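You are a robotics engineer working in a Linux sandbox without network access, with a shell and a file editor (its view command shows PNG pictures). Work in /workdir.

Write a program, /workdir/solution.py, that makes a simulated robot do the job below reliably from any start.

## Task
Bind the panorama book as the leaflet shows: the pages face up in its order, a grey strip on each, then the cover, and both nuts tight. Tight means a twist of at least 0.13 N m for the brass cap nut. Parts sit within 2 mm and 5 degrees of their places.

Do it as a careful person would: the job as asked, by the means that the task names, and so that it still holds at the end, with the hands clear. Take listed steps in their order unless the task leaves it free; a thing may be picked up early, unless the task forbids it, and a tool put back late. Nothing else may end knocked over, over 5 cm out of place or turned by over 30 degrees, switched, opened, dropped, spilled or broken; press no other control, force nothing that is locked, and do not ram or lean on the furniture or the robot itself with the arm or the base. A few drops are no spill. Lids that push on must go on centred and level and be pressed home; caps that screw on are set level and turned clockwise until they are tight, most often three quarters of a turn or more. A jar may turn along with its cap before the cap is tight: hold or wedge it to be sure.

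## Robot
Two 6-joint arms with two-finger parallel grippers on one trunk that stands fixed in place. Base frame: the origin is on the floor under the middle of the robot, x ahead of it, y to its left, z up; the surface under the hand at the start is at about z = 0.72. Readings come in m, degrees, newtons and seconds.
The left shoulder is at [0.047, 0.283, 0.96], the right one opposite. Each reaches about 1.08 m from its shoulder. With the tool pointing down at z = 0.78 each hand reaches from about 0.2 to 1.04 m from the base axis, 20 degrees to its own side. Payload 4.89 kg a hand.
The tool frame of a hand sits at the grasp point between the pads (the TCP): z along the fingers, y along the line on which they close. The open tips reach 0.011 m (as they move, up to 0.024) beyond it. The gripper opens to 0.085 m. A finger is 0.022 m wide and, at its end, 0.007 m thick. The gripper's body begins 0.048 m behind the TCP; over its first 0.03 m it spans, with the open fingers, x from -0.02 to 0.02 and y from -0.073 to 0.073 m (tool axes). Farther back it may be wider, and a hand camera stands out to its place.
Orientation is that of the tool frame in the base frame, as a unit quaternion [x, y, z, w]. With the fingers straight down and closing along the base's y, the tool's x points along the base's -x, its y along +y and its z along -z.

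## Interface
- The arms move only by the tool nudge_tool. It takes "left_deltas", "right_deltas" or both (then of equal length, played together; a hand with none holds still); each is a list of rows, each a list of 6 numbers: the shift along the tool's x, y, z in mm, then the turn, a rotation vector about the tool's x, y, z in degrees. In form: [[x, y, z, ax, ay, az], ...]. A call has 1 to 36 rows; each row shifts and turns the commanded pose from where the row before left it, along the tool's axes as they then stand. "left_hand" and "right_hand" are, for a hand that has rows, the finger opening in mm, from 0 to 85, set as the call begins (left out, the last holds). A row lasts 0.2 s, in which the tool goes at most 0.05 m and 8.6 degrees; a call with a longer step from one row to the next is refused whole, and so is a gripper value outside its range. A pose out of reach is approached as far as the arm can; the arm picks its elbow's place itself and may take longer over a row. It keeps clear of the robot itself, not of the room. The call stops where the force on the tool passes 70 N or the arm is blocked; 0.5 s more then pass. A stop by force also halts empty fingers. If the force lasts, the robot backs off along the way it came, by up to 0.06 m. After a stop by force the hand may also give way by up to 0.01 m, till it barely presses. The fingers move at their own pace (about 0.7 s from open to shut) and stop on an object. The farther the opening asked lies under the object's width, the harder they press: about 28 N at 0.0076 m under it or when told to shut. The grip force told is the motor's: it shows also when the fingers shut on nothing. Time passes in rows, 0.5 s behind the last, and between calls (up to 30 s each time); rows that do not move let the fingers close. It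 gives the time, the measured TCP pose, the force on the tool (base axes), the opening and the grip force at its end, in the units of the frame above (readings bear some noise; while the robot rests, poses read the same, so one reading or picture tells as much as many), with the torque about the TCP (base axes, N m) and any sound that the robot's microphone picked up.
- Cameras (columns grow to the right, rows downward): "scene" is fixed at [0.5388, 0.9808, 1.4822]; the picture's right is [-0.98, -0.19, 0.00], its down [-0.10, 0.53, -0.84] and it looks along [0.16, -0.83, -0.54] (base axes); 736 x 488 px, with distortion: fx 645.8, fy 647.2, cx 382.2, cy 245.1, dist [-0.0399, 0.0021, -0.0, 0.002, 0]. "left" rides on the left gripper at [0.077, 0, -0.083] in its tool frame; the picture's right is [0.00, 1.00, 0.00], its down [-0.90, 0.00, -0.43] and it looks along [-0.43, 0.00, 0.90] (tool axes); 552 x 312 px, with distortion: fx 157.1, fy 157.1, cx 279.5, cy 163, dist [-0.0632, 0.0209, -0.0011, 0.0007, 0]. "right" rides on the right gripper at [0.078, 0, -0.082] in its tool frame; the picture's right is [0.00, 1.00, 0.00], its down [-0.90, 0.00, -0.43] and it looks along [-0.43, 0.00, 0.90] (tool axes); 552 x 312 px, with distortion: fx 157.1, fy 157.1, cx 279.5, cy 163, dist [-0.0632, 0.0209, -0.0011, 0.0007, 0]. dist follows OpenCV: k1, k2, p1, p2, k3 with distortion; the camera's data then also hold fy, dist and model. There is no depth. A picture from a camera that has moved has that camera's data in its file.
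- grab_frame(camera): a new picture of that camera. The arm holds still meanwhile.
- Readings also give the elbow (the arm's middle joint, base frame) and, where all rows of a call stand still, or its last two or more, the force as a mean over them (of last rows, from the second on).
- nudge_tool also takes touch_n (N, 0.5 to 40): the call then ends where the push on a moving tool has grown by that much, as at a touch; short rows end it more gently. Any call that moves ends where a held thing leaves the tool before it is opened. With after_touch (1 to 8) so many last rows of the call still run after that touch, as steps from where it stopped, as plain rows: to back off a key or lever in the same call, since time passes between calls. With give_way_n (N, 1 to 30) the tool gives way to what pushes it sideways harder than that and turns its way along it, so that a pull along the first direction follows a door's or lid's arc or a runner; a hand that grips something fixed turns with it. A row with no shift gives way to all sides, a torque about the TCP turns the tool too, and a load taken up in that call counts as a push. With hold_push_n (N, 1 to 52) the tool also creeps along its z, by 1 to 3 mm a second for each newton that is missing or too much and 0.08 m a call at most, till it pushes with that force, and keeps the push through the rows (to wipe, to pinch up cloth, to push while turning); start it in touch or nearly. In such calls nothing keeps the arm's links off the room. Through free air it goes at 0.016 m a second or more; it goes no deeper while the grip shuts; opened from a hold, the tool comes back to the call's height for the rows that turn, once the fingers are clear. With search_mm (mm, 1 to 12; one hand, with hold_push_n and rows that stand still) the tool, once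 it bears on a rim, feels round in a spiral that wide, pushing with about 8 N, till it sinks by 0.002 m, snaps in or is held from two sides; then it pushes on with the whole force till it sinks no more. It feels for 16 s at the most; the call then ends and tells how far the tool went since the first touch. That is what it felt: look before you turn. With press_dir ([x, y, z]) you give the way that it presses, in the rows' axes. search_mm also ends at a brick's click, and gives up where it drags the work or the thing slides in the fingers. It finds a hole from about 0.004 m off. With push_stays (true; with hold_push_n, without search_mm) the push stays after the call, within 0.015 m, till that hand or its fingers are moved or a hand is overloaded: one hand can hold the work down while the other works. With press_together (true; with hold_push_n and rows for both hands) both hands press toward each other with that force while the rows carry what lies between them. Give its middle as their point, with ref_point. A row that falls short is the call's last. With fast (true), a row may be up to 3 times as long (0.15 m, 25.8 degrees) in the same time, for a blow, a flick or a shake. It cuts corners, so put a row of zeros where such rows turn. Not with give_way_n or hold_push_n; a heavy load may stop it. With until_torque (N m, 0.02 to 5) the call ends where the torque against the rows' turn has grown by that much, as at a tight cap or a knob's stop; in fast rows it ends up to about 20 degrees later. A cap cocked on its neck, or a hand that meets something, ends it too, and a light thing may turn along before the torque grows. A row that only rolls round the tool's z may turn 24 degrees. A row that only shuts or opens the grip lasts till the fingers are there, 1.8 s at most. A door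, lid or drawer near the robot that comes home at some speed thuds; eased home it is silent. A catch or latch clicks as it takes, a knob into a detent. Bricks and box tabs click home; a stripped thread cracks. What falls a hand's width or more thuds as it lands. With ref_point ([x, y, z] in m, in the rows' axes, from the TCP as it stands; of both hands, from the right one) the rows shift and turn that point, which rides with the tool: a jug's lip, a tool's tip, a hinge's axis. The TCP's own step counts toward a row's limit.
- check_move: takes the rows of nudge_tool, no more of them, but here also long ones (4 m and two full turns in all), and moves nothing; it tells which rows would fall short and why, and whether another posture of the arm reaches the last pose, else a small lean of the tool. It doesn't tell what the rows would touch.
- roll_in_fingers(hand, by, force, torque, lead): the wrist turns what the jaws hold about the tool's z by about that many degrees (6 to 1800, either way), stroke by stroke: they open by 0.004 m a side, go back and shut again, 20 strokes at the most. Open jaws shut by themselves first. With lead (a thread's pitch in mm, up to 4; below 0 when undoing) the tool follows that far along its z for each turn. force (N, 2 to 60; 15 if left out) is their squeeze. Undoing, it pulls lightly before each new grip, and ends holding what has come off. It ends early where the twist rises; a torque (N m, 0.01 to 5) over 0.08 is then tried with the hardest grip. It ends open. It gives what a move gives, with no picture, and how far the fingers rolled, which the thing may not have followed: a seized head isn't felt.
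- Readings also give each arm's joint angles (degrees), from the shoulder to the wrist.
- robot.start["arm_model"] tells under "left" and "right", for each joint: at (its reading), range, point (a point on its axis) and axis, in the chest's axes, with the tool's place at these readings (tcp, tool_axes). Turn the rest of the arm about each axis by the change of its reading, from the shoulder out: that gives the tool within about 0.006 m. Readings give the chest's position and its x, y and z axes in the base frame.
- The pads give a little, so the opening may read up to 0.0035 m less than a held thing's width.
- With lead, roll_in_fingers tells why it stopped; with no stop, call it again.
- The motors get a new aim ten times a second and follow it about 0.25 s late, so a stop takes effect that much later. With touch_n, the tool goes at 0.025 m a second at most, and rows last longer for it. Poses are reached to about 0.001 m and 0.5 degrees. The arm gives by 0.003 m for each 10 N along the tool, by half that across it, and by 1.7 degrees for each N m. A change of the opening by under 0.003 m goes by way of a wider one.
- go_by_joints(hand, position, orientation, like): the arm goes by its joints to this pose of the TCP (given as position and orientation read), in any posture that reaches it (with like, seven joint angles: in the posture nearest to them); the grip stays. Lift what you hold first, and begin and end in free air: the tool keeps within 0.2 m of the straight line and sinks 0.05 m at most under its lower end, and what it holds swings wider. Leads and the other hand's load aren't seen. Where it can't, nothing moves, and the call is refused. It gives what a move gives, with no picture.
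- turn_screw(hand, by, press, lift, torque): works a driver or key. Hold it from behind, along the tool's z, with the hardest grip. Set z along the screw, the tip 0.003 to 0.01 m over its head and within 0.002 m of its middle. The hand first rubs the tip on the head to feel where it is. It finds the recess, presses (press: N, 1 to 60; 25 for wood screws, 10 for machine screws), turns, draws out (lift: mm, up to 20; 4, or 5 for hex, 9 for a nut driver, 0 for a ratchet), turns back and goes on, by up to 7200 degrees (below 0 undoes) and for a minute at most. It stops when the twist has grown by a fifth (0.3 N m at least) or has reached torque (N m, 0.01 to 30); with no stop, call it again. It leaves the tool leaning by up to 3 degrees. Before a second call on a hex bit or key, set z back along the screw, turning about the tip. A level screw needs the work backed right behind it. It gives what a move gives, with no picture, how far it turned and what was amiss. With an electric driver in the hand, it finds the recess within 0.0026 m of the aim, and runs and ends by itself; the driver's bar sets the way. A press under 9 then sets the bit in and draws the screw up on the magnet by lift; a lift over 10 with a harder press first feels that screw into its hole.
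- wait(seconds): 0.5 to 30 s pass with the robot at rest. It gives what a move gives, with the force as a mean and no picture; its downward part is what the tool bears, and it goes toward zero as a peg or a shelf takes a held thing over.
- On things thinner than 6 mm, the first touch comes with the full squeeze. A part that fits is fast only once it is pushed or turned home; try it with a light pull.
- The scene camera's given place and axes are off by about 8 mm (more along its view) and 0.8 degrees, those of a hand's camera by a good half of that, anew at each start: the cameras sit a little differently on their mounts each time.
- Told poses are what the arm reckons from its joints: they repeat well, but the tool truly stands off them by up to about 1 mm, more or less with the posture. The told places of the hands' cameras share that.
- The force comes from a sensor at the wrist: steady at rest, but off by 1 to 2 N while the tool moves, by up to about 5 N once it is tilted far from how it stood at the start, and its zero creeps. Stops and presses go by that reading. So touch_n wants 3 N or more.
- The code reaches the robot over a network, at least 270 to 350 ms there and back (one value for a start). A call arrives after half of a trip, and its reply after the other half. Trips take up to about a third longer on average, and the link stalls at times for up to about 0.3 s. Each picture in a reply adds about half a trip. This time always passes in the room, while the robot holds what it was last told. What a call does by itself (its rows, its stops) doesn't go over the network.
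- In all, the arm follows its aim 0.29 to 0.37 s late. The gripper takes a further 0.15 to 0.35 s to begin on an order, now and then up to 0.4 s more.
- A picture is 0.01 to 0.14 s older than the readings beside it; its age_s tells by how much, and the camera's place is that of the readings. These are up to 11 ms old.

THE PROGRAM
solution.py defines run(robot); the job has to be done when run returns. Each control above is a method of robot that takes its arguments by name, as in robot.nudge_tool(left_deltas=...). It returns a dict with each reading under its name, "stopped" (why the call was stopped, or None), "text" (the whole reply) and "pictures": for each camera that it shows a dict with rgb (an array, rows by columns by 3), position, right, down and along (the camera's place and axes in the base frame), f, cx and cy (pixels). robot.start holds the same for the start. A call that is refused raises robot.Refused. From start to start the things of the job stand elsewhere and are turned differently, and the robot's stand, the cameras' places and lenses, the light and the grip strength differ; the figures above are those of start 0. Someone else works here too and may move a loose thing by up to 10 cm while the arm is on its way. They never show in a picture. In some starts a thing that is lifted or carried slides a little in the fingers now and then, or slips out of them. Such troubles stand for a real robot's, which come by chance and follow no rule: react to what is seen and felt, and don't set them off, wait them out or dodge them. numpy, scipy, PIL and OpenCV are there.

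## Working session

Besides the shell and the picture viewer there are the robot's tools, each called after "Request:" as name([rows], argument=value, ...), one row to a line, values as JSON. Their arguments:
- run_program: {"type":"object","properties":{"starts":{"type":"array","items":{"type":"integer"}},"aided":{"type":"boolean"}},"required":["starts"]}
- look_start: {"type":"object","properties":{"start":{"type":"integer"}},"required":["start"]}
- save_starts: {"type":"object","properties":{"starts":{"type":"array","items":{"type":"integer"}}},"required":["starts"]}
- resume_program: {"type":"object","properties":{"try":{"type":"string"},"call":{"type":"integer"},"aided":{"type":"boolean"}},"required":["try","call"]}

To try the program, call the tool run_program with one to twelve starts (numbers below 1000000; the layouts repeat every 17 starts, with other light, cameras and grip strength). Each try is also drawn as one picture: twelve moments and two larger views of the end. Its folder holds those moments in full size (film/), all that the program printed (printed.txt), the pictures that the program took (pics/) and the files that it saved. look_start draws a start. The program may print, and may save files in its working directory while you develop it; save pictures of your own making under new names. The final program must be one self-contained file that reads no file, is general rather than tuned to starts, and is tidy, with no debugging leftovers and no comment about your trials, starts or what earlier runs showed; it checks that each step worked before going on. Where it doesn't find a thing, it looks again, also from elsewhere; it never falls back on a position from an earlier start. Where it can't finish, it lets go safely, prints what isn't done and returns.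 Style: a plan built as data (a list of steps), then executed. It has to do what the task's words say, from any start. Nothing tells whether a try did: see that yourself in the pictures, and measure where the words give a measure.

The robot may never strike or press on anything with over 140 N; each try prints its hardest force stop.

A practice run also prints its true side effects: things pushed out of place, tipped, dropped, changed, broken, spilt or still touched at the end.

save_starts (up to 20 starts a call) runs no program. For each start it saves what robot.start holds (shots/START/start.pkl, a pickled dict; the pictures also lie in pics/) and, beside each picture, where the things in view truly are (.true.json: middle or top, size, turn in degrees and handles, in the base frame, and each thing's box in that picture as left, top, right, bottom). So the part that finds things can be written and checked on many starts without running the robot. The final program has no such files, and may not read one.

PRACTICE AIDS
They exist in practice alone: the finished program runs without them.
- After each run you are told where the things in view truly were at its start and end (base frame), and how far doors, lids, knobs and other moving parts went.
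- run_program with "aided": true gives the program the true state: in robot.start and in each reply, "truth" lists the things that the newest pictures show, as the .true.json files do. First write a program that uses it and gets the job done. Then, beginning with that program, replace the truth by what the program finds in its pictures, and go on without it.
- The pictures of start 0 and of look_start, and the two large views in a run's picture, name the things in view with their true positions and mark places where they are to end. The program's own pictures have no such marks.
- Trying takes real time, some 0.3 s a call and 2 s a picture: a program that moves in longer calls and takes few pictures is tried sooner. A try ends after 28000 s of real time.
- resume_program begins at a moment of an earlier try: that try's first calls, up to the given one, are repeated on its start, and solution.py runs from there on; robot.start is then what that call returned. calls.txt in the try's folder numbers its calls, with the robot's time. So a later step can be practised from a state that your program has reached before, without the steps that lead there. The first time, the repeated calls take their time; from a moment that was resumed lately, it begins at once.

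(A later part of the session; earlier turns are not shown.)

```bash
cd /workdir; ls; wc -l src/*; ls dev; cat dev/lg.sh; cat dev/rl.py
```

```text
dev
pics
runs
shots
solution.py
src
start0
v
   119 src/10_base.py
   250 src/20_camera.py
   273 src/30_shapes.py
   291 src/35_scene.py
   153 src/40_arm.py
   159 src/45_grasps.py
   749 src/50_job.py
  1994 total
cache
collect.py
ds.py
e1.py
e2.py
e3.py
e4.py
e5.py
e6.py
e6_base.py
e7.py
ed.py
exp_base.py
lg.sh
map.py
mk.py
mount0.pkl
mount3.pkl
mount5.pkl
mount6.pkl
rec.py
rl.py
sheet.py
src_019
src_025
src_027
src_v1
t1.py
t10.py
t11.py
t12.py
t13.py
t14.py
t15.py
t16.py
t17.py
t18.py
t19.py
t2.py
t20.py
t21.py
t22.py
t23.py
t24.py
t25.py
t26.py
t27.py
t28.py
t29.py
t3.py
t30.py
t31.py
t32.py
t4.py
t5.py
t6.py
t7.py
t8.py
t9.py
v0.py
#!/bin/bash
# lg.sh RUN [from to]: brief or full log
d=$(ls -d /workdir/runs/$1* | head -1)
if [ -z "$2" ]; then grep -E 'TROUBLE|drag |put down|pick |Stop|bound|Error|search|survey' $d/out.txt | sed -E 's/\| [-0-9. ]+\)/)/g; s/\.[0-9]+//g' | cut -c1-${W:-105}
else awk -F'[][]' -v a=$2 -v b=$3 '$2>=a && $2<=b' $d/out.txt | cut -c1-${W:-190}; fi
from ds import *
def runlog(d):
    d=d if d.startswith('/') else sorted(glob.glob('/workdir/runs/'+d+'*'))[0]
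    L=pickle.load(open(d+'/rec.pkl','rb')); fs=sorted(f for f in glob.glob(d+'/pics/*.png') if not os.path.basename(f).startswith('000_'))
    idx=[n for n,l in enumerate(L) if l[0]=='grab_frame']
    if len(fs)>len(idx): fs=fs[len(L[0][2]['pictures']):]
    return d,L,dict(zip(idx,fs))
def show(d,calls,crop=(130,430,20,312),k=2,n=3,name='a'):
    d,L,P=runlog(d); I=[]
    for c in calls:
        c=max(i for i in P if i<=c); im=cv2.resize(rd(P[c])[crop[2]:crop[3],crop[0]:crop[1]],None,fx=k,fy=k,interpolation=cv2.INTER_CUBIC)
        im=(255*(im/255.)**0.75).astype(np.uint8); cv2.putText(im,str(c),(4,18),0,0.6,(0,255,255),2); I.append(im)
    save(name,grid(I,n))
def calls(d,a,b):
    d,L,P=runlog(d)
    for n in range(a,min(b+1,len(L))):
        name,k,r,_=L[n]
        if name=='grab_frame': print(n,'look',k['camera']); continue
        h=k.get('hand') or ('left' if 'left_deltas' in k else 'right'); D=np.array(k.get(h+'_deltas',[[0]*6]))
        print(n,name[:5],h[0],len(D),D.sum(0).round(1),{a:b for a,b in k.items() if 'deltas' not in a},'t%.1f'%r['t'],(np.array(r[h+'_position'])*1000).round(1),'w%.1f g%.0f'%(r[h+'_gripper_width']*1000,r[h+'_grip_force']),r[h+'_wrist_force'],(r['stopped'] or '')[:60])
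if __name__=='__main__':
    if sys.argv[1]=='show': show(sys.argv[2],list(map(int,sys.argv[3:])))
    if sys.argv[1]=='full': show(sys.argv[2],list(map(int,sys.argv[3:])),(0,552,0,312),1.4,2)
    if sys.argv[1]=='truth':
        d,L,P=runlog(sys.argv[2])
        for c in map(int,sys.argv[3:]):
            c=max(i for i in P if i<=c); print(c,[(k[:5],*(x.round().astype(int).tolist()),round(t['yaw']),round(t['tilt'])) for k,x,t in truth_of(L[c][2].get('truth') or []) if k not in RESTS+('leaflet',)])
    if sys.argv[1]=='calls': calls(sys.argv[2],int(sys.argv[3]),int(sys.argv[4]))
def ckload(d,call=None):
    C=pickle.load(open(d+'/ck.pkl','rb')); n=max([k for k in C if call is None or k<=call] or [min(C)]); return n,pickle.loads(C[n])
_ns={}; exec(open('/workdir/dev/rec.py').read().split('_CK={}')[1].split('_run=run')[0],globals())
class FakeRobot: pass
def jobat(d,call=None):
    d,L,P=runlog(d); n,ck=ckload(d,call); r=FakeRobot(); r.start=L[0][2]; job=restore(r,ck); cams={a.side:a.camera for a in job.arms}
    def view(c):
        h=L[c][1]['camera']; p=dict(L[c][2]['pictures'][h]); p['rgb']=rd(P[c]); last=next(L[i][2] for i in range(c,-1,-1) if 'left_position' in L[i][2])
        v=View(p,cams[h],last[h+'_gripper_width']*1000,meas(last,h)[:3,3]); v.call=c; v.side=h; return v
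    return job,view,L,P
```

```bash
cd /workdir; cat src/10_base.py src/20_camera.py
```

```text
"""Binds the panorama book: five pages with a strip on each, the cover, two cap nuts.

The hand cameras are calibrated on the spot, the loose parts are found by colour and measured by
fitting their edges, and each step of PLAN is then picked, threaded on the posts and checked.
Lengths are in mm and poses are 4 x 4 matrices in the base frame unless said otherwise.
"""
import copy
import itertools
from dataclasses import dataclass, replace
from functools import cached_property

import cv2
import numpy as np
from scipy.optimize import least_squares
from scipy.spatial.transform import Rotation

PAGE_ORDER = ("red", "yellow", "green", "blue", "purple")
PLAN = [{"do": "survey"},
        *({"do": "thread", "part": part} for page in PAGE_ORDER for part in (page, "strip")),
        {"do": "thread", "part": "cover"},
        *({"do": "screw", "post": post} for post in (0, 1)),
        *({"do": "tighten", "post": post} for post in (1, 0, 1)),
        {"do": "withdraw"}]

TABLE = 720.0
UP = np.array([0.0, 0.0, 1.0])


class Trouble(Exception):
    """A step did not work out as it should."""


# ---------------------------------------------------------------------------------- geometry

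def pose(position=(0, 0, 0), axes=None):
    matrix = np.eye(4)
    matrix[:3, 3] = position
    if axes is not None:
        matrix[:3, :3] = axes
    return matrix


def turn(axis, degrees):
    return pose(axes=Rotation.from_euler(axis, degrees, degrees=True).as_matrix())


def twist(vector):
    """The pose for a shift and a rotation vector (radians)."""
    return pose(vector[:3], Rotation.from_rotvec(vector[3:6]).as_matrix())


def untwist(matrix):
    return np.r_[matrix[:3, 3], Rotation.from_matrix(matrix[:3, :3]).as_rotvec()]


def inverse(matrix):
    return pose(-matrix[:3, :3].T @ matrix[:3, 3], matrix[:3, :3].T)


def apply(matrix, points):
    return np.asarray(points, float) @ matrix[:3, :3].T + matrix[:3, 3]


def shifted(matrix, shift):
    return pose(shift) @ matrix


def levelled(matrix, height):
    return pose(np.r_[matrix[:2, 3], height]) @ turn("z", heading(matrix))


def distance(first, second):
    return np.linalg.norm((first - second)[:3, 3])


def unit(vectors):
    return vectors / np.maximum(np.linalg.norm(vectors, axis=-1, keepdims=True), 1e-12)


def wrap(degrees):
    return (degrees + 180.0) % 360.0 - 180.0


def heading(matrix):
    return np.degrees(np.arctan2(matrix[1, 0], matrix[0, 0]))


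def slope(matrix):
    """Angle between the pose's z axis and the vertical, whichever way up."""
    return np.degrees(np.arccos(min(1.0, abs(matrix[2, 2]))))


def lattice(*axes):
    return np.stack(np.meshgrid(*axes, indexing="ij"), -1).reshape(-1, len(axes)).astype(float)


def corners(box):
    return lattice(box[0:2], box[2:4], box[4:6])


FINGERS_DOWN = turn("y", 180)


def tool_pose(position, yaw, lean=(0.0, 0.0)):
    """Fingers down, turned by yaw, then leant by a level rotation vector (radians)."""
    return twist(np.r_[position, lean, 0.0]) @ turn("z", yaw) @ FINGERS_DOWN


def yaw_and_lean(tool):
    axis = np.cross(-UP, tool[:3, 2])
    lean = unit(axis) * np.arccos(np.clip(-tool[2, 2], -1, 1))
    return heading(twist(np.r_[0, 0, 0, -lean]) @ tool @ FINGERS_DOWN), lean[:2]


def tip_reach(opening):
    """How far the finger tips stand beyond the TCP; they swing forward as they close."""
    return float(np.interp(opening, (0, 16, 26, 40, 48, 56, 63, 70, 78, 85),
                           (24.0, 24.3, 23.8, 22.5, 21.3, 19.8, 18.2, 16.3, 13.6, 10.8)))


# ----------------------------------------------------------------------------------- cameras

def told_pose(picture):
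    axes = Rotation.from_matrix(np.c_[picture["right"], picture["down"], picture["along"]])
    return pose(np.array(picture["position"]) * 1000, axes.as_matrix())


def sample(image, pixels, order=cv2.INTER_LINEAR):
    """The image at an array of pixel places (two axes or more); zero outside it."""
    flat = np.asarray(pixels, np.float32).reshape(len(pixels), -1, 2)
    values = cv2.remap(image, flat[..., 0], flat[..., 1], order)
    return values.reshape(pixels.shape[:-1] + image.shape[2:])


def peak(curves):
    """Place of each curve's maximum, to a fraction of a step."""
    rows = np.arange(len(curves))
    best = np.clip(curves.argmax(1), 1, curves.shape[1] - 2)
    left, middle, right = (curves[rows, best + k] for k in (-1, 0, 1))
    return best + np.clip(0.5 * (left - right) / np.minimum(left - 2 * middle + right, -1e-9), -1, 1)


def tamed(misfits):
    """Misfits rescaled so that the large ones count little in a sum of squares."""
    return np.sign(misfits) * np.sqrt(np.log1p(misfits ** 2))


class Camera:
    """A hand camera. `told` is its place on the tool as told; `fix` takes that to the true one."""

    def __init__(self, picture, tool):
        self.told = inverse(tool) @ told_pose(picture)
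        self.fix, self.tone = np.eye(4), np.zeros(3)
        self.focal = np.array([picture["f"], picture["fy"]])
        self.centre = np.array([picture["cx"], picture["cy"]])
        self.dist = picture["dist"]
        self.shape = picture["rgb"].shape[:2]
        grid = lattice(range(self.shape[0]), range(self.shape[1]))[:, ::-1].reshape(*self.shape, 2)
        self.rays = np.dstack([(grid - self.centre) / self.focal, np.ones(self.shape)])
        for _ in range(12):
            self.rays[..., :2] -= 0.7 * (self.pixels(self.rays) - grid) / self.focal

    @property
    def mount(self):
        return self.told @ self.fix

    def pixels(self, points):
        """Where points, given in the camera's own frame, appear."""
        k1, k2, p1, p2, k3 = self.dist
        depth = np.maximum(points[..., 2], 1.0)
        x, y = points[..., 0] / depth, points[..., 1] / depth
        r = np.minimum(x * x + y * y, 9.0)
        gain = 1 + r * (k1 + r * (k2 + r * k3))
        return self.centre + self.focal * np.stack([x * gain + 2 * p1 * x * y + p2 * (r + 2 * x * x),
                                                    y * gain + 2 * p2 * x * y + p1 * (r + 2 * y * y)], -1)

    def clear_of_gripper(self, opening):
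        """1 where the picture shows the room, 0 where it shows the gripper."""
        clear = np.ones(self.shape, np.uint8)
        tip, half = tip_reach(opening), opening / 2
        shapes = [corners((-20, 20, -42, 42, -80, -62))]
        for side in (-1, 1):
            shapes.append(corners((-11.5, 11.5, half - 0.3, half + 9, tip - 40, tip + 0.5)) * (1, side, 1))
            shapes.append(np.r_[corners((-15, 15, half + 3, half + 20, tip - 45, tip - 24)),
                                corners((-20, 20, 8, 66, -72, -60))] * (1, side, 1))
        for shape in shapes:
            outline = self.pixels(apply(inverse(self.mount), shape))
            cv2.fillConvexPoly(clear, cv2.convexHull(outline.round().astype(np.int32)), 0)
        clear[[0, -1]] = clear[:, [0, -1]] = 0
        return cv2.erode(clear, np.ones((3, 3), np.uint8)).astype(np.float32)

    def finger_edges(self, views, reach):
        """Points on the edges of the open fingers, where the pictures show them, and the normals."""
        image = np.median([view.rgb.mean(2) for view in views], 0).astype(np.float32)
        half = np.mean([view.opening for view in views]) / 2
        tip = tip_reach(2 * half)
        edges = [edge for y in (-half, half) for edge in (
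            ((7, y, tip), (-7, y, tip), (0, 0, 1)), ((-11, y, tip - 6), (-11, y, tip - 34), (-1, 0, 0)))]
        points = np.vstack([np.linspace(a, b, 8) for a, b, _ in edges])
        along = np.repeat([unit(np.subtract(b, a)) for a, b, _ in edges], 8, 0)
        outward = np.repeat([out for _, _, out in edges], 8, 0)
        places, normals = edge_normals(lambda p: self.pixels(apply(inverse(self.mount), p)), points, along, outward)
        steps = np.arange(-reach - 1, reach + 1.01, 0.25)
        profiles = sample(image, places[:, None] + steps[:, None] * normals[:, None], cv2.INTER_CUBIC)
        found = steps[2] + 0.25 * peak(profiles[:, 4:] - profiles[:, :-4])
        return points, places + found[:, None] * normals, normals

    def calibrate(self, views):
        """Finds the camera's true place from spots that two pictures share and from the fingers."""
        told = np.array([view.told for view in views])
        terms = np.vstack([np.c_[axes[:3, :3] @ self.told[:3, :3].T, np.eye(3)[:, :2]] for axes in told])
        spans = np.hstack([view.told[:3, 3] - view.reading for view in views])
        self.told = pose(np.linalg.lstsq(terms, spans, rcond=None)[0][:3], self.told[:3, :3])
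        state = np.zeros(6)
        for reach in (9, 4, 2):
            if reach > 2:
                first, second, rays, partners = shared_spots(views)
            points, places, normals = self.finger_edges(views, reach)

            def misfit(x):
                poses = told @ twist(x)
                skew = unit(np.cross(np.einsum("nij,nj->ni", poses[first, :3, :3], rays),
                                     np.einsum("nij,nj->ni", poses[second, :3, :3], partners)))
                gaps = np.sum(skew * (poses[first, :3, 3] - poses[second, :3, 3]), 1)
                fingers = np.sum((self.pixels(apply(inverse(self.told @ twist(x)), points)) - places) * normals, 1)
                return np.r_[tamed(gaps / 0.3) * np.sqrt(60 / len(gaps)), tamed(fingers / (0.25 * reach)) * 2,
                             x / (12, 12, 12, 0.02, 0.02, 0.02)]

            state = least_squares(misfit, state, x_scale=(1, 1, 1, 0.005, 0.005, 0.005)).x
            self.fix = twist(state)
        for view in views:
            view.clear = self.clear_of_gripper(view.opening)
        self.tone = table_tone(views)


def edge_normals(project, points, along, outward):
    """Pixels of points on edges, and the edges' outward normals in the picture."""
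    places = project(points)
    normals = unit(project(points + 0.1 * along) - places)[:, ::-1] * (1, -1)
    return places, normals * np.sign(np.sum(normals * (project(points + 0.1 * outward) - places), 1))[:, None]


def shared_spots(views):
    """Marked spots of the table that pairs of views both show: the two views, and a ray in each."""
    centre = np.mean([view.pose[:3, 3] for view in views], 0)
    size = 600
    origin = np.array([centre[0] - size / 2, centre[1] - size / 2, TABLE + 15])
    ground = (origin + lattice(range(size), range(size), [0])).reshape(size, size, 3)
    maps, masks = [], []
    for view in views:
        pixels = view.project(ground)
        maps.append(sample(view.rgb.mean(2), pixels, cv2.INTER_CUBIC))
        near = np.linalg.norm(ground[..., :2] - view.pose[:2, 3], axis=-1) < 200
        mask = (sample(view.clear, pixels) > 0.99) & near & (pixels[..., 1] < 230)
        masks.append(cv2.erode(mask.astype(np.uint8), np.ones((15, 15), np.uint8)))
    pairs = []
    for i, j in itertools.permutations(range(len(views)), 2):
        both = masks[i] & masks[j]
        if both.sum() < 3000:
            continue
        a, b = (np.clip(maps[k] * 100 / maps[k][both > 0].mean(), 0, 255).astype(np.uint8) for k in (i, j))
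        spots = cv2.goodFeaturesToTrack(a, 40, 0.03, 8, mask=both, blockSize=5)
        if spots is None:
            continue
        there, found, _ = cv2.calcOpticalFlowPyrLK(a, b, spots, None, winSize=(11, 11), maxLevel=2)
        back, again, _ = cv2.calcOpticalFlowPyrLK(b, a, there, None, winSize=(11, 11), maxLevel=2)
        for k in np.flatnonzero(found[:, 0] & again[:, 0] & (np.linalg.norm(back - spots, axis=2)[:, 0] < 0.3)):
            pairs.append([i, j] + [apply(inverse(views[n].pose), origin + (spot[k, 0, 1], spot[k, 0, 0], 0))
                                   for n, spot in ((i, spots), (j, there))])
    if len(pairs) < 30:
        raise Trouble("the pictures share too little to calibrate the camera")
    return [np.array(column) for column in zip(*pairs)]


# Each colour runs from a dull to a vivid shade of (log red/green, log blue/green), has a spread
# round that line, and a log brightness. All are taken relative to the table top.
COLOURS = {
    "table": ((-0.05, 0.08), (0.06, -0.10), 0.025, -0.05),
    "wood": ((-0.08, -0.02), (0.02, -0.24), 0.025, 0.35),
    "white": ((-0.21, 0.16), (-0.18, 0.11), 0.030, 0.85),
    "grey": ((-0.21, 0.21), (-0.26, 0.28), 0.037, 0.10),
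    "leather": ((0.24, 0.02), (0.44, -0.27), 0.050, -0.10),
    "red": ((0.60, 0.14), (1.00, 0.12), 0.090, -0.10),
    "yellow": ((-0.03, -0.46), (-0.01, -1.20), 0.070, 0.25),
    "green": ((-0.55, -0.13), (-1.05, -0.38), 0.090, -0.10),
    "blue": ((-0.46, 0.62), (-0.75, 0.82), 0.070, 0.00),
    "purple": ((0.06, 0.65), (0.23, 1.03), 0.080, 0.10),
    "gleam": ((-0.24, -0.02), (-0.16, -0.45), 0.040, 1.00),
}
BLENDS = {**{colour: (colour,) for colour in COLOURS if colour != "gleam"},
          "ground": ("table", "wood"), "brass": ("yellow", "gleam")}
LAYER = {colour: index for index, colour in enumerate(BLENDS)}


def log_colours(rgb):
    red, green, blue = np.moveaxis(np.log(rgb + 4), -1, 0)
    return np.stack([red - green, blue - green, (red + green + blue) / 3], -1)


def table_tone(views):
    """The colour that most of the table under the views has."""
    tones = []
    for view in views:
        pixels = view.project(lattice(*(np.arange(-150, 151, 10) + c for c in view.pose[:2, 3]), [TABLE]))[None]
        tones.append(log_colours(sample(view.rgb, pixels)[sample(view.clear, pixels) > 0.99]))
    tones = np.vstack(tones)
    tones = tones[(np.abs(tones[:, 0] - 0.28) < 0.18) & (np.abs(tones[:, 1] + 0.28) < 0.22)]
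    if len(tones) < 100:
        raise Trouble("the table is not in view")
    tone = np.median(tones, 0)
    for _ in range(3):
        tone = np.median(tones[(tones[:, 2] < tone[2] + 0.2) & (tones[:, 2] > tone[2] - 0.4)
                               & (tones[:, 0] + tones[:, 1] > tone[0] + tone[1] - 0.06)], 0)
    return tone


class View:
    """One picture of a hand camera."""

    def __init__(self, picture, camera, opening, reading):
        self.camera, self.opening, self.reading = camera, opening, reading
        self.told = told_pose(picture)
        self.rgb = picture["rgb"].astype(np.float32)
        self.clear = camera.clear_of_gripper(opening)

    @property
    def pose(self):
        return self.told @ self.camera.fix

    @property
    def tool(self):
        return self.pose @ inverse(self.camera.mount)

    def project(self, points):
        return self.camera.pixels(apply(inverse(self.pose), points))

    def shows(self, place, box):
        """Which pixels look into a box that is given in the frame `place`."""
        frame = inverse(place) @ self.pose
        near, far = 0.0, np.inf
        for axis in range(3):
            pace = np.float32(self.camera.rays @ frame[axis, :3] + 1e-9)
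            first, second = ((bound - frame[axis, 3]) / pace for bound in box[2 * axis:2 * axis + 2])
            near, far = np.maximum(near, np.minimum(first, second)), np.minimum(far, np.maximum(first, second))
        return near < far

    def without(self, pixels):
        """The same view, with these pixels left out of account."""
        view = copy.copy(self)
        view.layers, view.clear = self.layers, self.clear * ~pixels
        return view

    @cached_property
    def layers(self):
        """For each LAYER, one under the other, how surely each pixel has that colour (0 to 255)."""
        tones = log_colours(cv2.GaussianBlur(self.rgb, (0, 0), 0.6)) - np.float32(self.camera.tone)
        chroma, brightness = tones[..., :2], tones[..., 2]
        odds = {}
        for colour, (dull, vivid, spread, level) in COLOURS.items():
            line, offset = np.float32(np.subtract(vivid, dull)), chroma - np.float32(dull)
            offset -= np.clip(offset @ line / (line @ line), 0, 1)[..., None] * line
            misfit = (offset ** 2).sum(2) / spread ** 2 + np.maximum((brightness - level) / 0.3, (level - brightness) / 0.55) ** 2
            odds[colour] = (1 + misfit / 8) ** -4
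        total = sum(odds.values()) + 1e-3 + 0.05 * (brightness < -1)
        return np.vstack([(255 * sum(odds[colour] for colour in blend) / total).astype(np.uint8) for blend in BLENDS.values()])

    def colour_at(self, pixels, layer):
        rows = np.clip(pixels[..., 1], 0, len(self.rgb) - 1) + len(self.rgb) * layer
        return sample(self.layers, np.stack([pixels[..., 0], rows], -1)) / 255
```

```bash
cd /workdir; cat src/30_shapes.py
```

```text
# ------------------------------------------------------------------------------------ shapes
# A part's frame lies in the middle of its underside: x along its length, y toward its holes.

HALF_LENGTH, HALF_WIDTH = 70.0, 28.0
HOLE_X, HOLE_Y, HOLE_RADIUS = 45.0, 20.0, 3.25
PAGE, HINGE, STRIP, COVER, NUT = 5.5, 2.0, 3.5, 4.0, 11.5
NUT_RADIUS, POST_RADIUS, POST = 9.0, 2.5, 39.0
BED = 20.0
BOARD, RAIL = 8.0, 17.0
RESTS = ("rest", "short rest")
RISE = {"strip": STRIP, "cover": COVER, "nut": 0.0, **dict.fromkeys(PAGE_ORDER, HINGE)}
SLIDING = np.array([1, 1, 0, 0, 0, 1])
OPPONENTS = np.array([(1, -1, 0), (0, -1, 1), (0.13, 0.13, 0.13)]).T


def line(colour, start, end, z, drop=0.0, rim=True, spacing=7.0):
    """Edge points, with the named colour to the left of the way from start to end.

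    A row holds: point, direction, outward normal, height of the side that shares its colour, radius (of an
    upright rod), colour layer, and whether the colour ends there.
    """
    start, end = np.r_[start, z][:3], np.r_[end, z][:3]
    count = max(5, round(np.linalg.norm(end - start) / spacing))
    along = unit(end - start)
    return [np.r_[start + (end - start) * (k + 0.5) / count, along, unit(np.cross(along, UP)), drop, 0, LAYER[colour], rim]
            for k in range(count)]


def chain(colour, points, z, drop=0.0, **options):
    return [row for a, b in zip(points, points[1:]) for row in line(colour, a, b, z, drop, **options)]


def frame(colour, x, y0, y1, z, drop=0.0, **options):
    return chain(colour, [(-x, y0), (x, y0), (x, y1), (-x, y1), (-x, y0)], z, drop, **options)


def circle(colour, centre, radius, z, drop=0.0, count=8, rim=True):
    """Edge points round a disc, or round a hole if the radius is negative."""
    angles = np.arange(count) * 2 * np.pi / count
    return [np.r_[np.r_[centre, z] + radius * out, np.cross(UP, out), out, drop, 0, LAYER[colour], rim]
            for out in np.c_[np.cos(angles), np.sin(angles), 0 * angles]]


def holes(colour, y, z):
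    return [row for x in (-HOLE_X, HOLE_X) for row in circle(colour, (x, y), -HOLE_RADIUS, z, rim=False)]


def posts(level=0.0):
    sides = [np.r_[x, HOLE_Y, z, UP, 0, 0, 0, 0, side * POST_RADIUS, LAYER["brass"], 0]
             for x in (-HOLE_X, HOLE_X) for side in (-1, 1) for z in np.linspace(level + 4, POST - 1, 14)]
    return sides + [row for x in (-HOLE_X, HOLE_X) for row in circle("brass", (x, HOLE_Y), POST_RADIUS, POST, rim=False)]


class Shape:
    """What is known of a kind of thing: its solids, its edges and how it may lie."""

    def __init__(self, solids, edges, levels, play, marks=(), insets=(2.5,), ground="ground", half_turn=False):
        self.solids, self.levels, self.half_turn = solids, levels, half_turn
        self.play = np.r_[play[:3], np.radians(play[3:])]
        self.set_edges(edges)
        points, outward, layer = self.points[self.rim], self.outward[self.rim], self.layer[self.rim]
        inside = np.vstack([points - inset * outward for inset in insets])
        outside = np.vstack([points + (inset + 2) * outward for inset in insets])
        layer = np.tile(layer, len(insets))
        spots = [(inside, layer, 1.0), (inside, LAYER[ground], -0.7), (outside, layer, -0.6)]
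        spots += [(np.linspace(a, b, 8), LAYER[colour], weight) for colour, a, b, weight in marks]
        self.spots = np.vstack([p for p, _, _ in spots])
        self.spot_layer = np.hstack([np.broadcast_to(k, len(p)) for p, k, _ in spots])
        self.spot_weight = np.hstack([np.full(len(p), w) for p, _, w in spots]) / len(inside)
        self.inside = slice(len(inside))
        # When a part leans steeply, its side comes into view, and the spots beside it have to make way.
        self.spot_dodge = np.zeros_like(self.spots)
        self.spot_dodge[2 * len(inside):3 * len(inside), 2] = -5 * np.tile(outward[:, 1], len(insets))
        self.corners = np.vstack([corners(box) for box in solids])
        self.top = self.corners[:, 2].max()

    def set_edges(self, edges):
        rows = np.array(edges)
        self.points, self.along, self.outward = rows[:, 0:3], rows[:, 3:6], rows[:, 6:9]
        self.drop, self.radius, self.layer, self.rim = rows[:, 9], rows[:, 10], rows[:, 11].astype(int), rows[:, 12] > 0

    @cached_property
    def face(self):
        """Points all over the top."""
        return np.vstack([lattice(*(np.linspace(a + 1, b - 1, int(b - a) // 4 + 1) for a, b in (box[0:2], box[2:4])), [box[5]])
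                          for box in self.solids])

    @property
    def sole(self):
        return self.face * (1, 1, 0)

    def outline(self, place, view):
        """The edge points that make the shape's outline in a view, and their outward normals."""
        sight = apply(inverse(place), view.pose[:3, 3]) - self.points
        outward = self.outward + np.sign(self.radius)[:, None] * unit(np.cross(sight, UP))
        lit = self.rim & (self.outward @ place[2, :3] > 0.35)
        lowered = np.where(lit, self.points[:, 2], self.drop) * (np.sum(sight * self.outward, 1) > 0)
        return self.points + np.abs(self.radius)[:, None] * outward - lowered[:, None] * UP, outward


LOOSE = dict(levels=(1, 9, 18), play=(4, 4, 5, 12, 5, 4))
X, Y = HALF_LENGTH, HALF_WIDTH


def page_shape(colour):
    edges = (frame(colour, X, -Y, 10, PAGE, PAGE / 2) + holes("white", HOLE_Y, HINGE)
             + chain("white", [(X, 10), (X, Y), (-X, Y), (-X, 10)], HINGE)
             + frame(colour, 62, -23, 5, PAGE, rim=False, spacing=12))
    return Shape([(-X, X, -Y, 10, 0, PAGE), (-X, X, 10, Y, 0, HINGE)], edges, **LOOSE)


def rest_shape(half):
    return Shape([(-75, 75, -half, half, 0, BOARD)] + [(x - 4, x + 4, -half, half, BOARD, RAIL) for x in (-56, 56)],
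                 frame("wood", 75, -half, half, BOARD, BOARD, spacing=12), (0,), (4, 4, 0, 0, 0, 3),
                 [(colour, (x, -half + 22, BOARD), (x, half - 22, BOARD), weight)
                  for x in (-45, -15, 15, 45) for colour, weight in (("wood", 1.5), ("table", -1.5))],
                 insets=(3, 10), ground="table", half_turn=True)


SHAPES = {colour: page_shape(colour) for colour in PAGE_ORDER}
SHAPES["strip"] = Shape([(-X, X, -8, 8, 0, STRIP)], frame("grey", X, -8, 8, STRIP, spacing=5.5) + holes("grey", 0, STRIP),
                        marks=[("grey", (x, -0.5, STRIP), (x, 0.5, STRIP), -0.2) for x in (-HOLE_X, HOLE_X)], half_turn=True, **LOOSE)
SHAPES["cover"] = Shape([(-X, X, -Y, Y, 0, COVER)], frame("leather", X, -Y, Y, COVER, COVER) + holes("leather", HOLE_Y, COVER),
                        marks=[("leather", (-40, y, COVER), (40, y, COVER), np.sign(y)) for y in (-11, -7, 9, 13)], **LOOSE)
SHAPES["nut"] = Shape([(-NUT_RADIUS, NUT_RADIUS, -NUT_RADIUS, NUT_RADIUS, 0, NUT)],
                      circle("brass", (0, 0), NUT_RADIUS - 0.7, NUT, count=24), (0, 8), (3, 3, 0, 0, 0, 0), insets=(3,))
SHAPES["book"] = Shape([(-X - 11, X + 11, -35, 35, -BED, 0), (-X - 11, -X, -35, 35, 0, 10), (X, X + 11, -35, 35, 0, 10)]
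                       + [(x - 2.5, x + 2.5, HOLE_Y - 2.5, HOLE_Y + 2.5, 0, POST) for x in (-HOLE_X, HOLE_X)],
                       frame("leather", X, -Y, Y, 0, COVER / 2) + posts(), (BED,), (3, 3, 1, 0, 0, 3),
                       [("wood", (x, -25, 6), (x, 25, 6), 1) for x in (-76, 76)]
                       + [("brass", (x, HOLE_Y, POST - 9), (x, HOLE_Y, POST - 1), 3) for x in (-HOLE_X, HOLE_X)], ground="table")
SHAPES["rest"] = rest_shape(125)
SHAPES["short rest"] = rest_shape(115)
SHAPES["leaflet"] = Shape([(-215, 215, z * 0.47 - 4, 190, 0, z + 15) for z in range(0, 260, 15)], line("white", (-210, 0), (210, 0), 0, spacing=12), (0,), (8, 4, 0, 0, 0, 2), insets=(4,))


@dataclass(eq=False)
class Thing:
    """A thing on the table. `under` names the part that hides some of it."""
    kind: str
    pose: np.ndarray
    score: float = 0.0
    closeups: tuple = ()
    under: str = None

    @property
    def shape(self):
        return SHAPES[self.kind]

    @property
    def centre(self):
        return apply(self.pose, (0, 0, self.shape.top / 2))

    def seen_by(self, camera):
        return any(view.camera is camera for view in self.closeups)


# ------------------------------------------------------------------------- finding the things

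def best_views(thing, views, count=4):
    """The views that show most of a thing, from nearest by, each with a weight."""
    points = apply(thing.pose, thing.shape.points)
    rated = []
    for view in views:
        shown = sample(view.clear, view.project(points)[None]).mean()
        sight = view.pose[:3, 3] - points.mean(0)
        if shown > 0.3 and np.hypot(*sight[:2]) < 60 + 1.3 * sight[2]:
            rated.append((shown * sight[2] / np.linalg.norm(sight) ** 2, view))
    return sorted(rated, key=lambda pair: -pair[0])[:count]


def spot_values(shape, places, rated):
    """For each of several poses and each spot of the shape: how well it is seen, and in its colour."""
    steepness = np.interp(places[:, 2, 1], (-0.85, -0.55, 0.55, 0.85), (-1, 0, 0, 1))
    spots = shape.spots + steepness[:, None, None] * shape.spot_dodge
    points = spots @ places[:, :3, :3].transpose(0, 2, 1) + places[:, None, :3, 3]
    seen = coloured = 0.0
    for weight, view in rated:
        pixels = view.project(points)
        shown = weight * sample(view.clear, pixels)
        seen, coloured = seen + shown, coloured + shown * view.colour_at(pixels, shape.spot_layer)
    return seen / rated[0][0], coloured / (seen + 0.02 * rated[0][0])


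def rate(thing, views):
    """How much of the thing the views can show, and how well that matches (1 at best)."""
    rated = best_views(thing, views)
    if not rated:
        return 0.0, 0.0
    shape = thing.shape
    seen, values = (row[0] for row in spot_values(shape, thing.pose[None], rated))
    shown = np.mean(seen[shape.inside] > 0.3)
    return shown, values @ shape.spot_weight / max(shown, 0.5)


def settle(thing, views, play, rounds=10):
    """Moves a thing to where its colours match best, by random search."""
    rated, shape = best_views(thing, views), thing.shape
    if not rated:
        return thing
    chance = np.random.default_rng(0)
    mean = np.zeros(6)
    for _ in range(rounds):
        trials = mean + play * np.r_[np.zeros((1, 6)), chance.normal(size=(59, 6))]
        places = np.tile(np.eye(4), (len(trials), 1, 1))
        places[:, :3, :3], places[:, :3, 3] = Rotation.from_rotvec(trials[:, 3:]).as_matrix(), trials[:, :3]
        places = thing.pose @ places
        lowest = (places[:, 2, :3] @ shape.corners.T).min(1) + places[:, 2, 3]
        scores = spot_values(shape, places, rated)[1] @ shape.spot_weight - 0.03 * np.maximum(0, TABLE - 1 - lowest)
        elite = trials[np.argsort(-scores)[:10]]
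        play = 0.45 * play + 0.55 * np.sqrt(np.mean((elite - (mean + elite.mean(0)) / 2) ** 2, 0))
        mean = elite.mean(0)
    return Thing(thing.kind, thing.pose @ twist(mean))


def find_edges(shape, place, view, reach):
    """Points of the shape's outline, where the picture shows them, their normals and weights."""
    points, outward = shape.outline(place, view)
    places, normals = edge_normals(lambda p: view.project(apply(place, p)), points, shape.along, outward)
    steps = np.arange(-reach - 2, reach + 2.01, 0.5)
    pixels = places[:, None] + steps[:, None] * normals[:, None]
    shades = sample(view.rgb, pixels, cv2.INTER_CUBIC)
    shades /= shades.mean(1, keepdims=True) + 4
    change = np.linalg.norm((shades[:, 6:-2] - shades[:, 2:-6]) @ OPPONENTS, axis=2)
    colour = view.colour_at(pixels, shape.layer[:, None])
    ending = np.where(shape.rim[:, None], np.maximum(colour[:, :-8] - colour[:, 8:], 0), 0.7)
    nearness = np.exp(-0.5 * (steps[4:-4] / reach) ** 2)
    best = (np.sqrt(change) * ending * nearness).argmax(1)
    rows = np.arange(len(best))
    found = peak(change * (np.abs(np.arange(change.shape[1]) - best[:, None]) <= 2))
    weights = ending[rows, best] * np.minimum(change[rows, best] / 0.12, 1) * (np.abs(steps[4] + 0.5 * found) < reach - 0.4)
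    places = places + (steps[4] + 0.5 * found)[:, None] * normals
    weights *= sample(view.clear, places[None])[0] > 0.99
    keep = weights > 0.2
    return points[keep], places[keep], normals[keep], weights[keep]


def fit_edges(shape, place, views, play=None, reaches=(4, 2.5, 2)):
    """The pose, near the given one, at which the shape's edges lie on those in the pictures."""
    play = shape.play if play is None else play
    state = np.zeros(6)
    for reach in reaches:
        found = [(view, *find_edges(shape, place @ twist(state * play), view, reach)) for view in views]

        def misfit(x):
            moved = place @ twist(x * play)
            gaps = [weights * tamed(np.sum((view.project(apply(moved, points)) - places) * normals, 1) / (0.25 * reach))
                    for view, points, places, normals, weights in found]
            return np.hstack([gap * np.sqrt(25 / max(len(gap), 25)) for gap in gaps] + [x / 2])

        state = least_squares(misfit, state, max_nfev=12).x
    return place @ twist(state * play)


def edges_met(shape, place, view):
    """How many of the shape's edge points lie right on an edge in the picture."""
    points, places, normals, weights = find_edges(shape, place, view, 2)
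    return weights @ np.exp(-(np.sum((view.project(apply(place, points)) - places) * normals, 1) / 0.6) ** 2)


def measure(thing, views, spread=1.0, freedom=1):
    """The thing as the views show it, searched for round the given pose."""
    shape = thing.shape
    if spread:
        thing = settle(thing, views, shape.play * freedom * spread)
    chosen = [view for _, view in best_views(thing, views)]
    place = fit_edges(shape, thing.pose, chosen, shape.play * freedom)
    if shape.play[3] and apply(place, shape.corners * (1, 1, 0))[:, 2].max() < TABLE + 4:
        place = fit_edges(shape, levelled(place, TABLE), chosen, shape.play * SLIDING)
    thing = Thing(thing.kind, place)
    thing.score = rate(thing, views)[1]
    return thing
```

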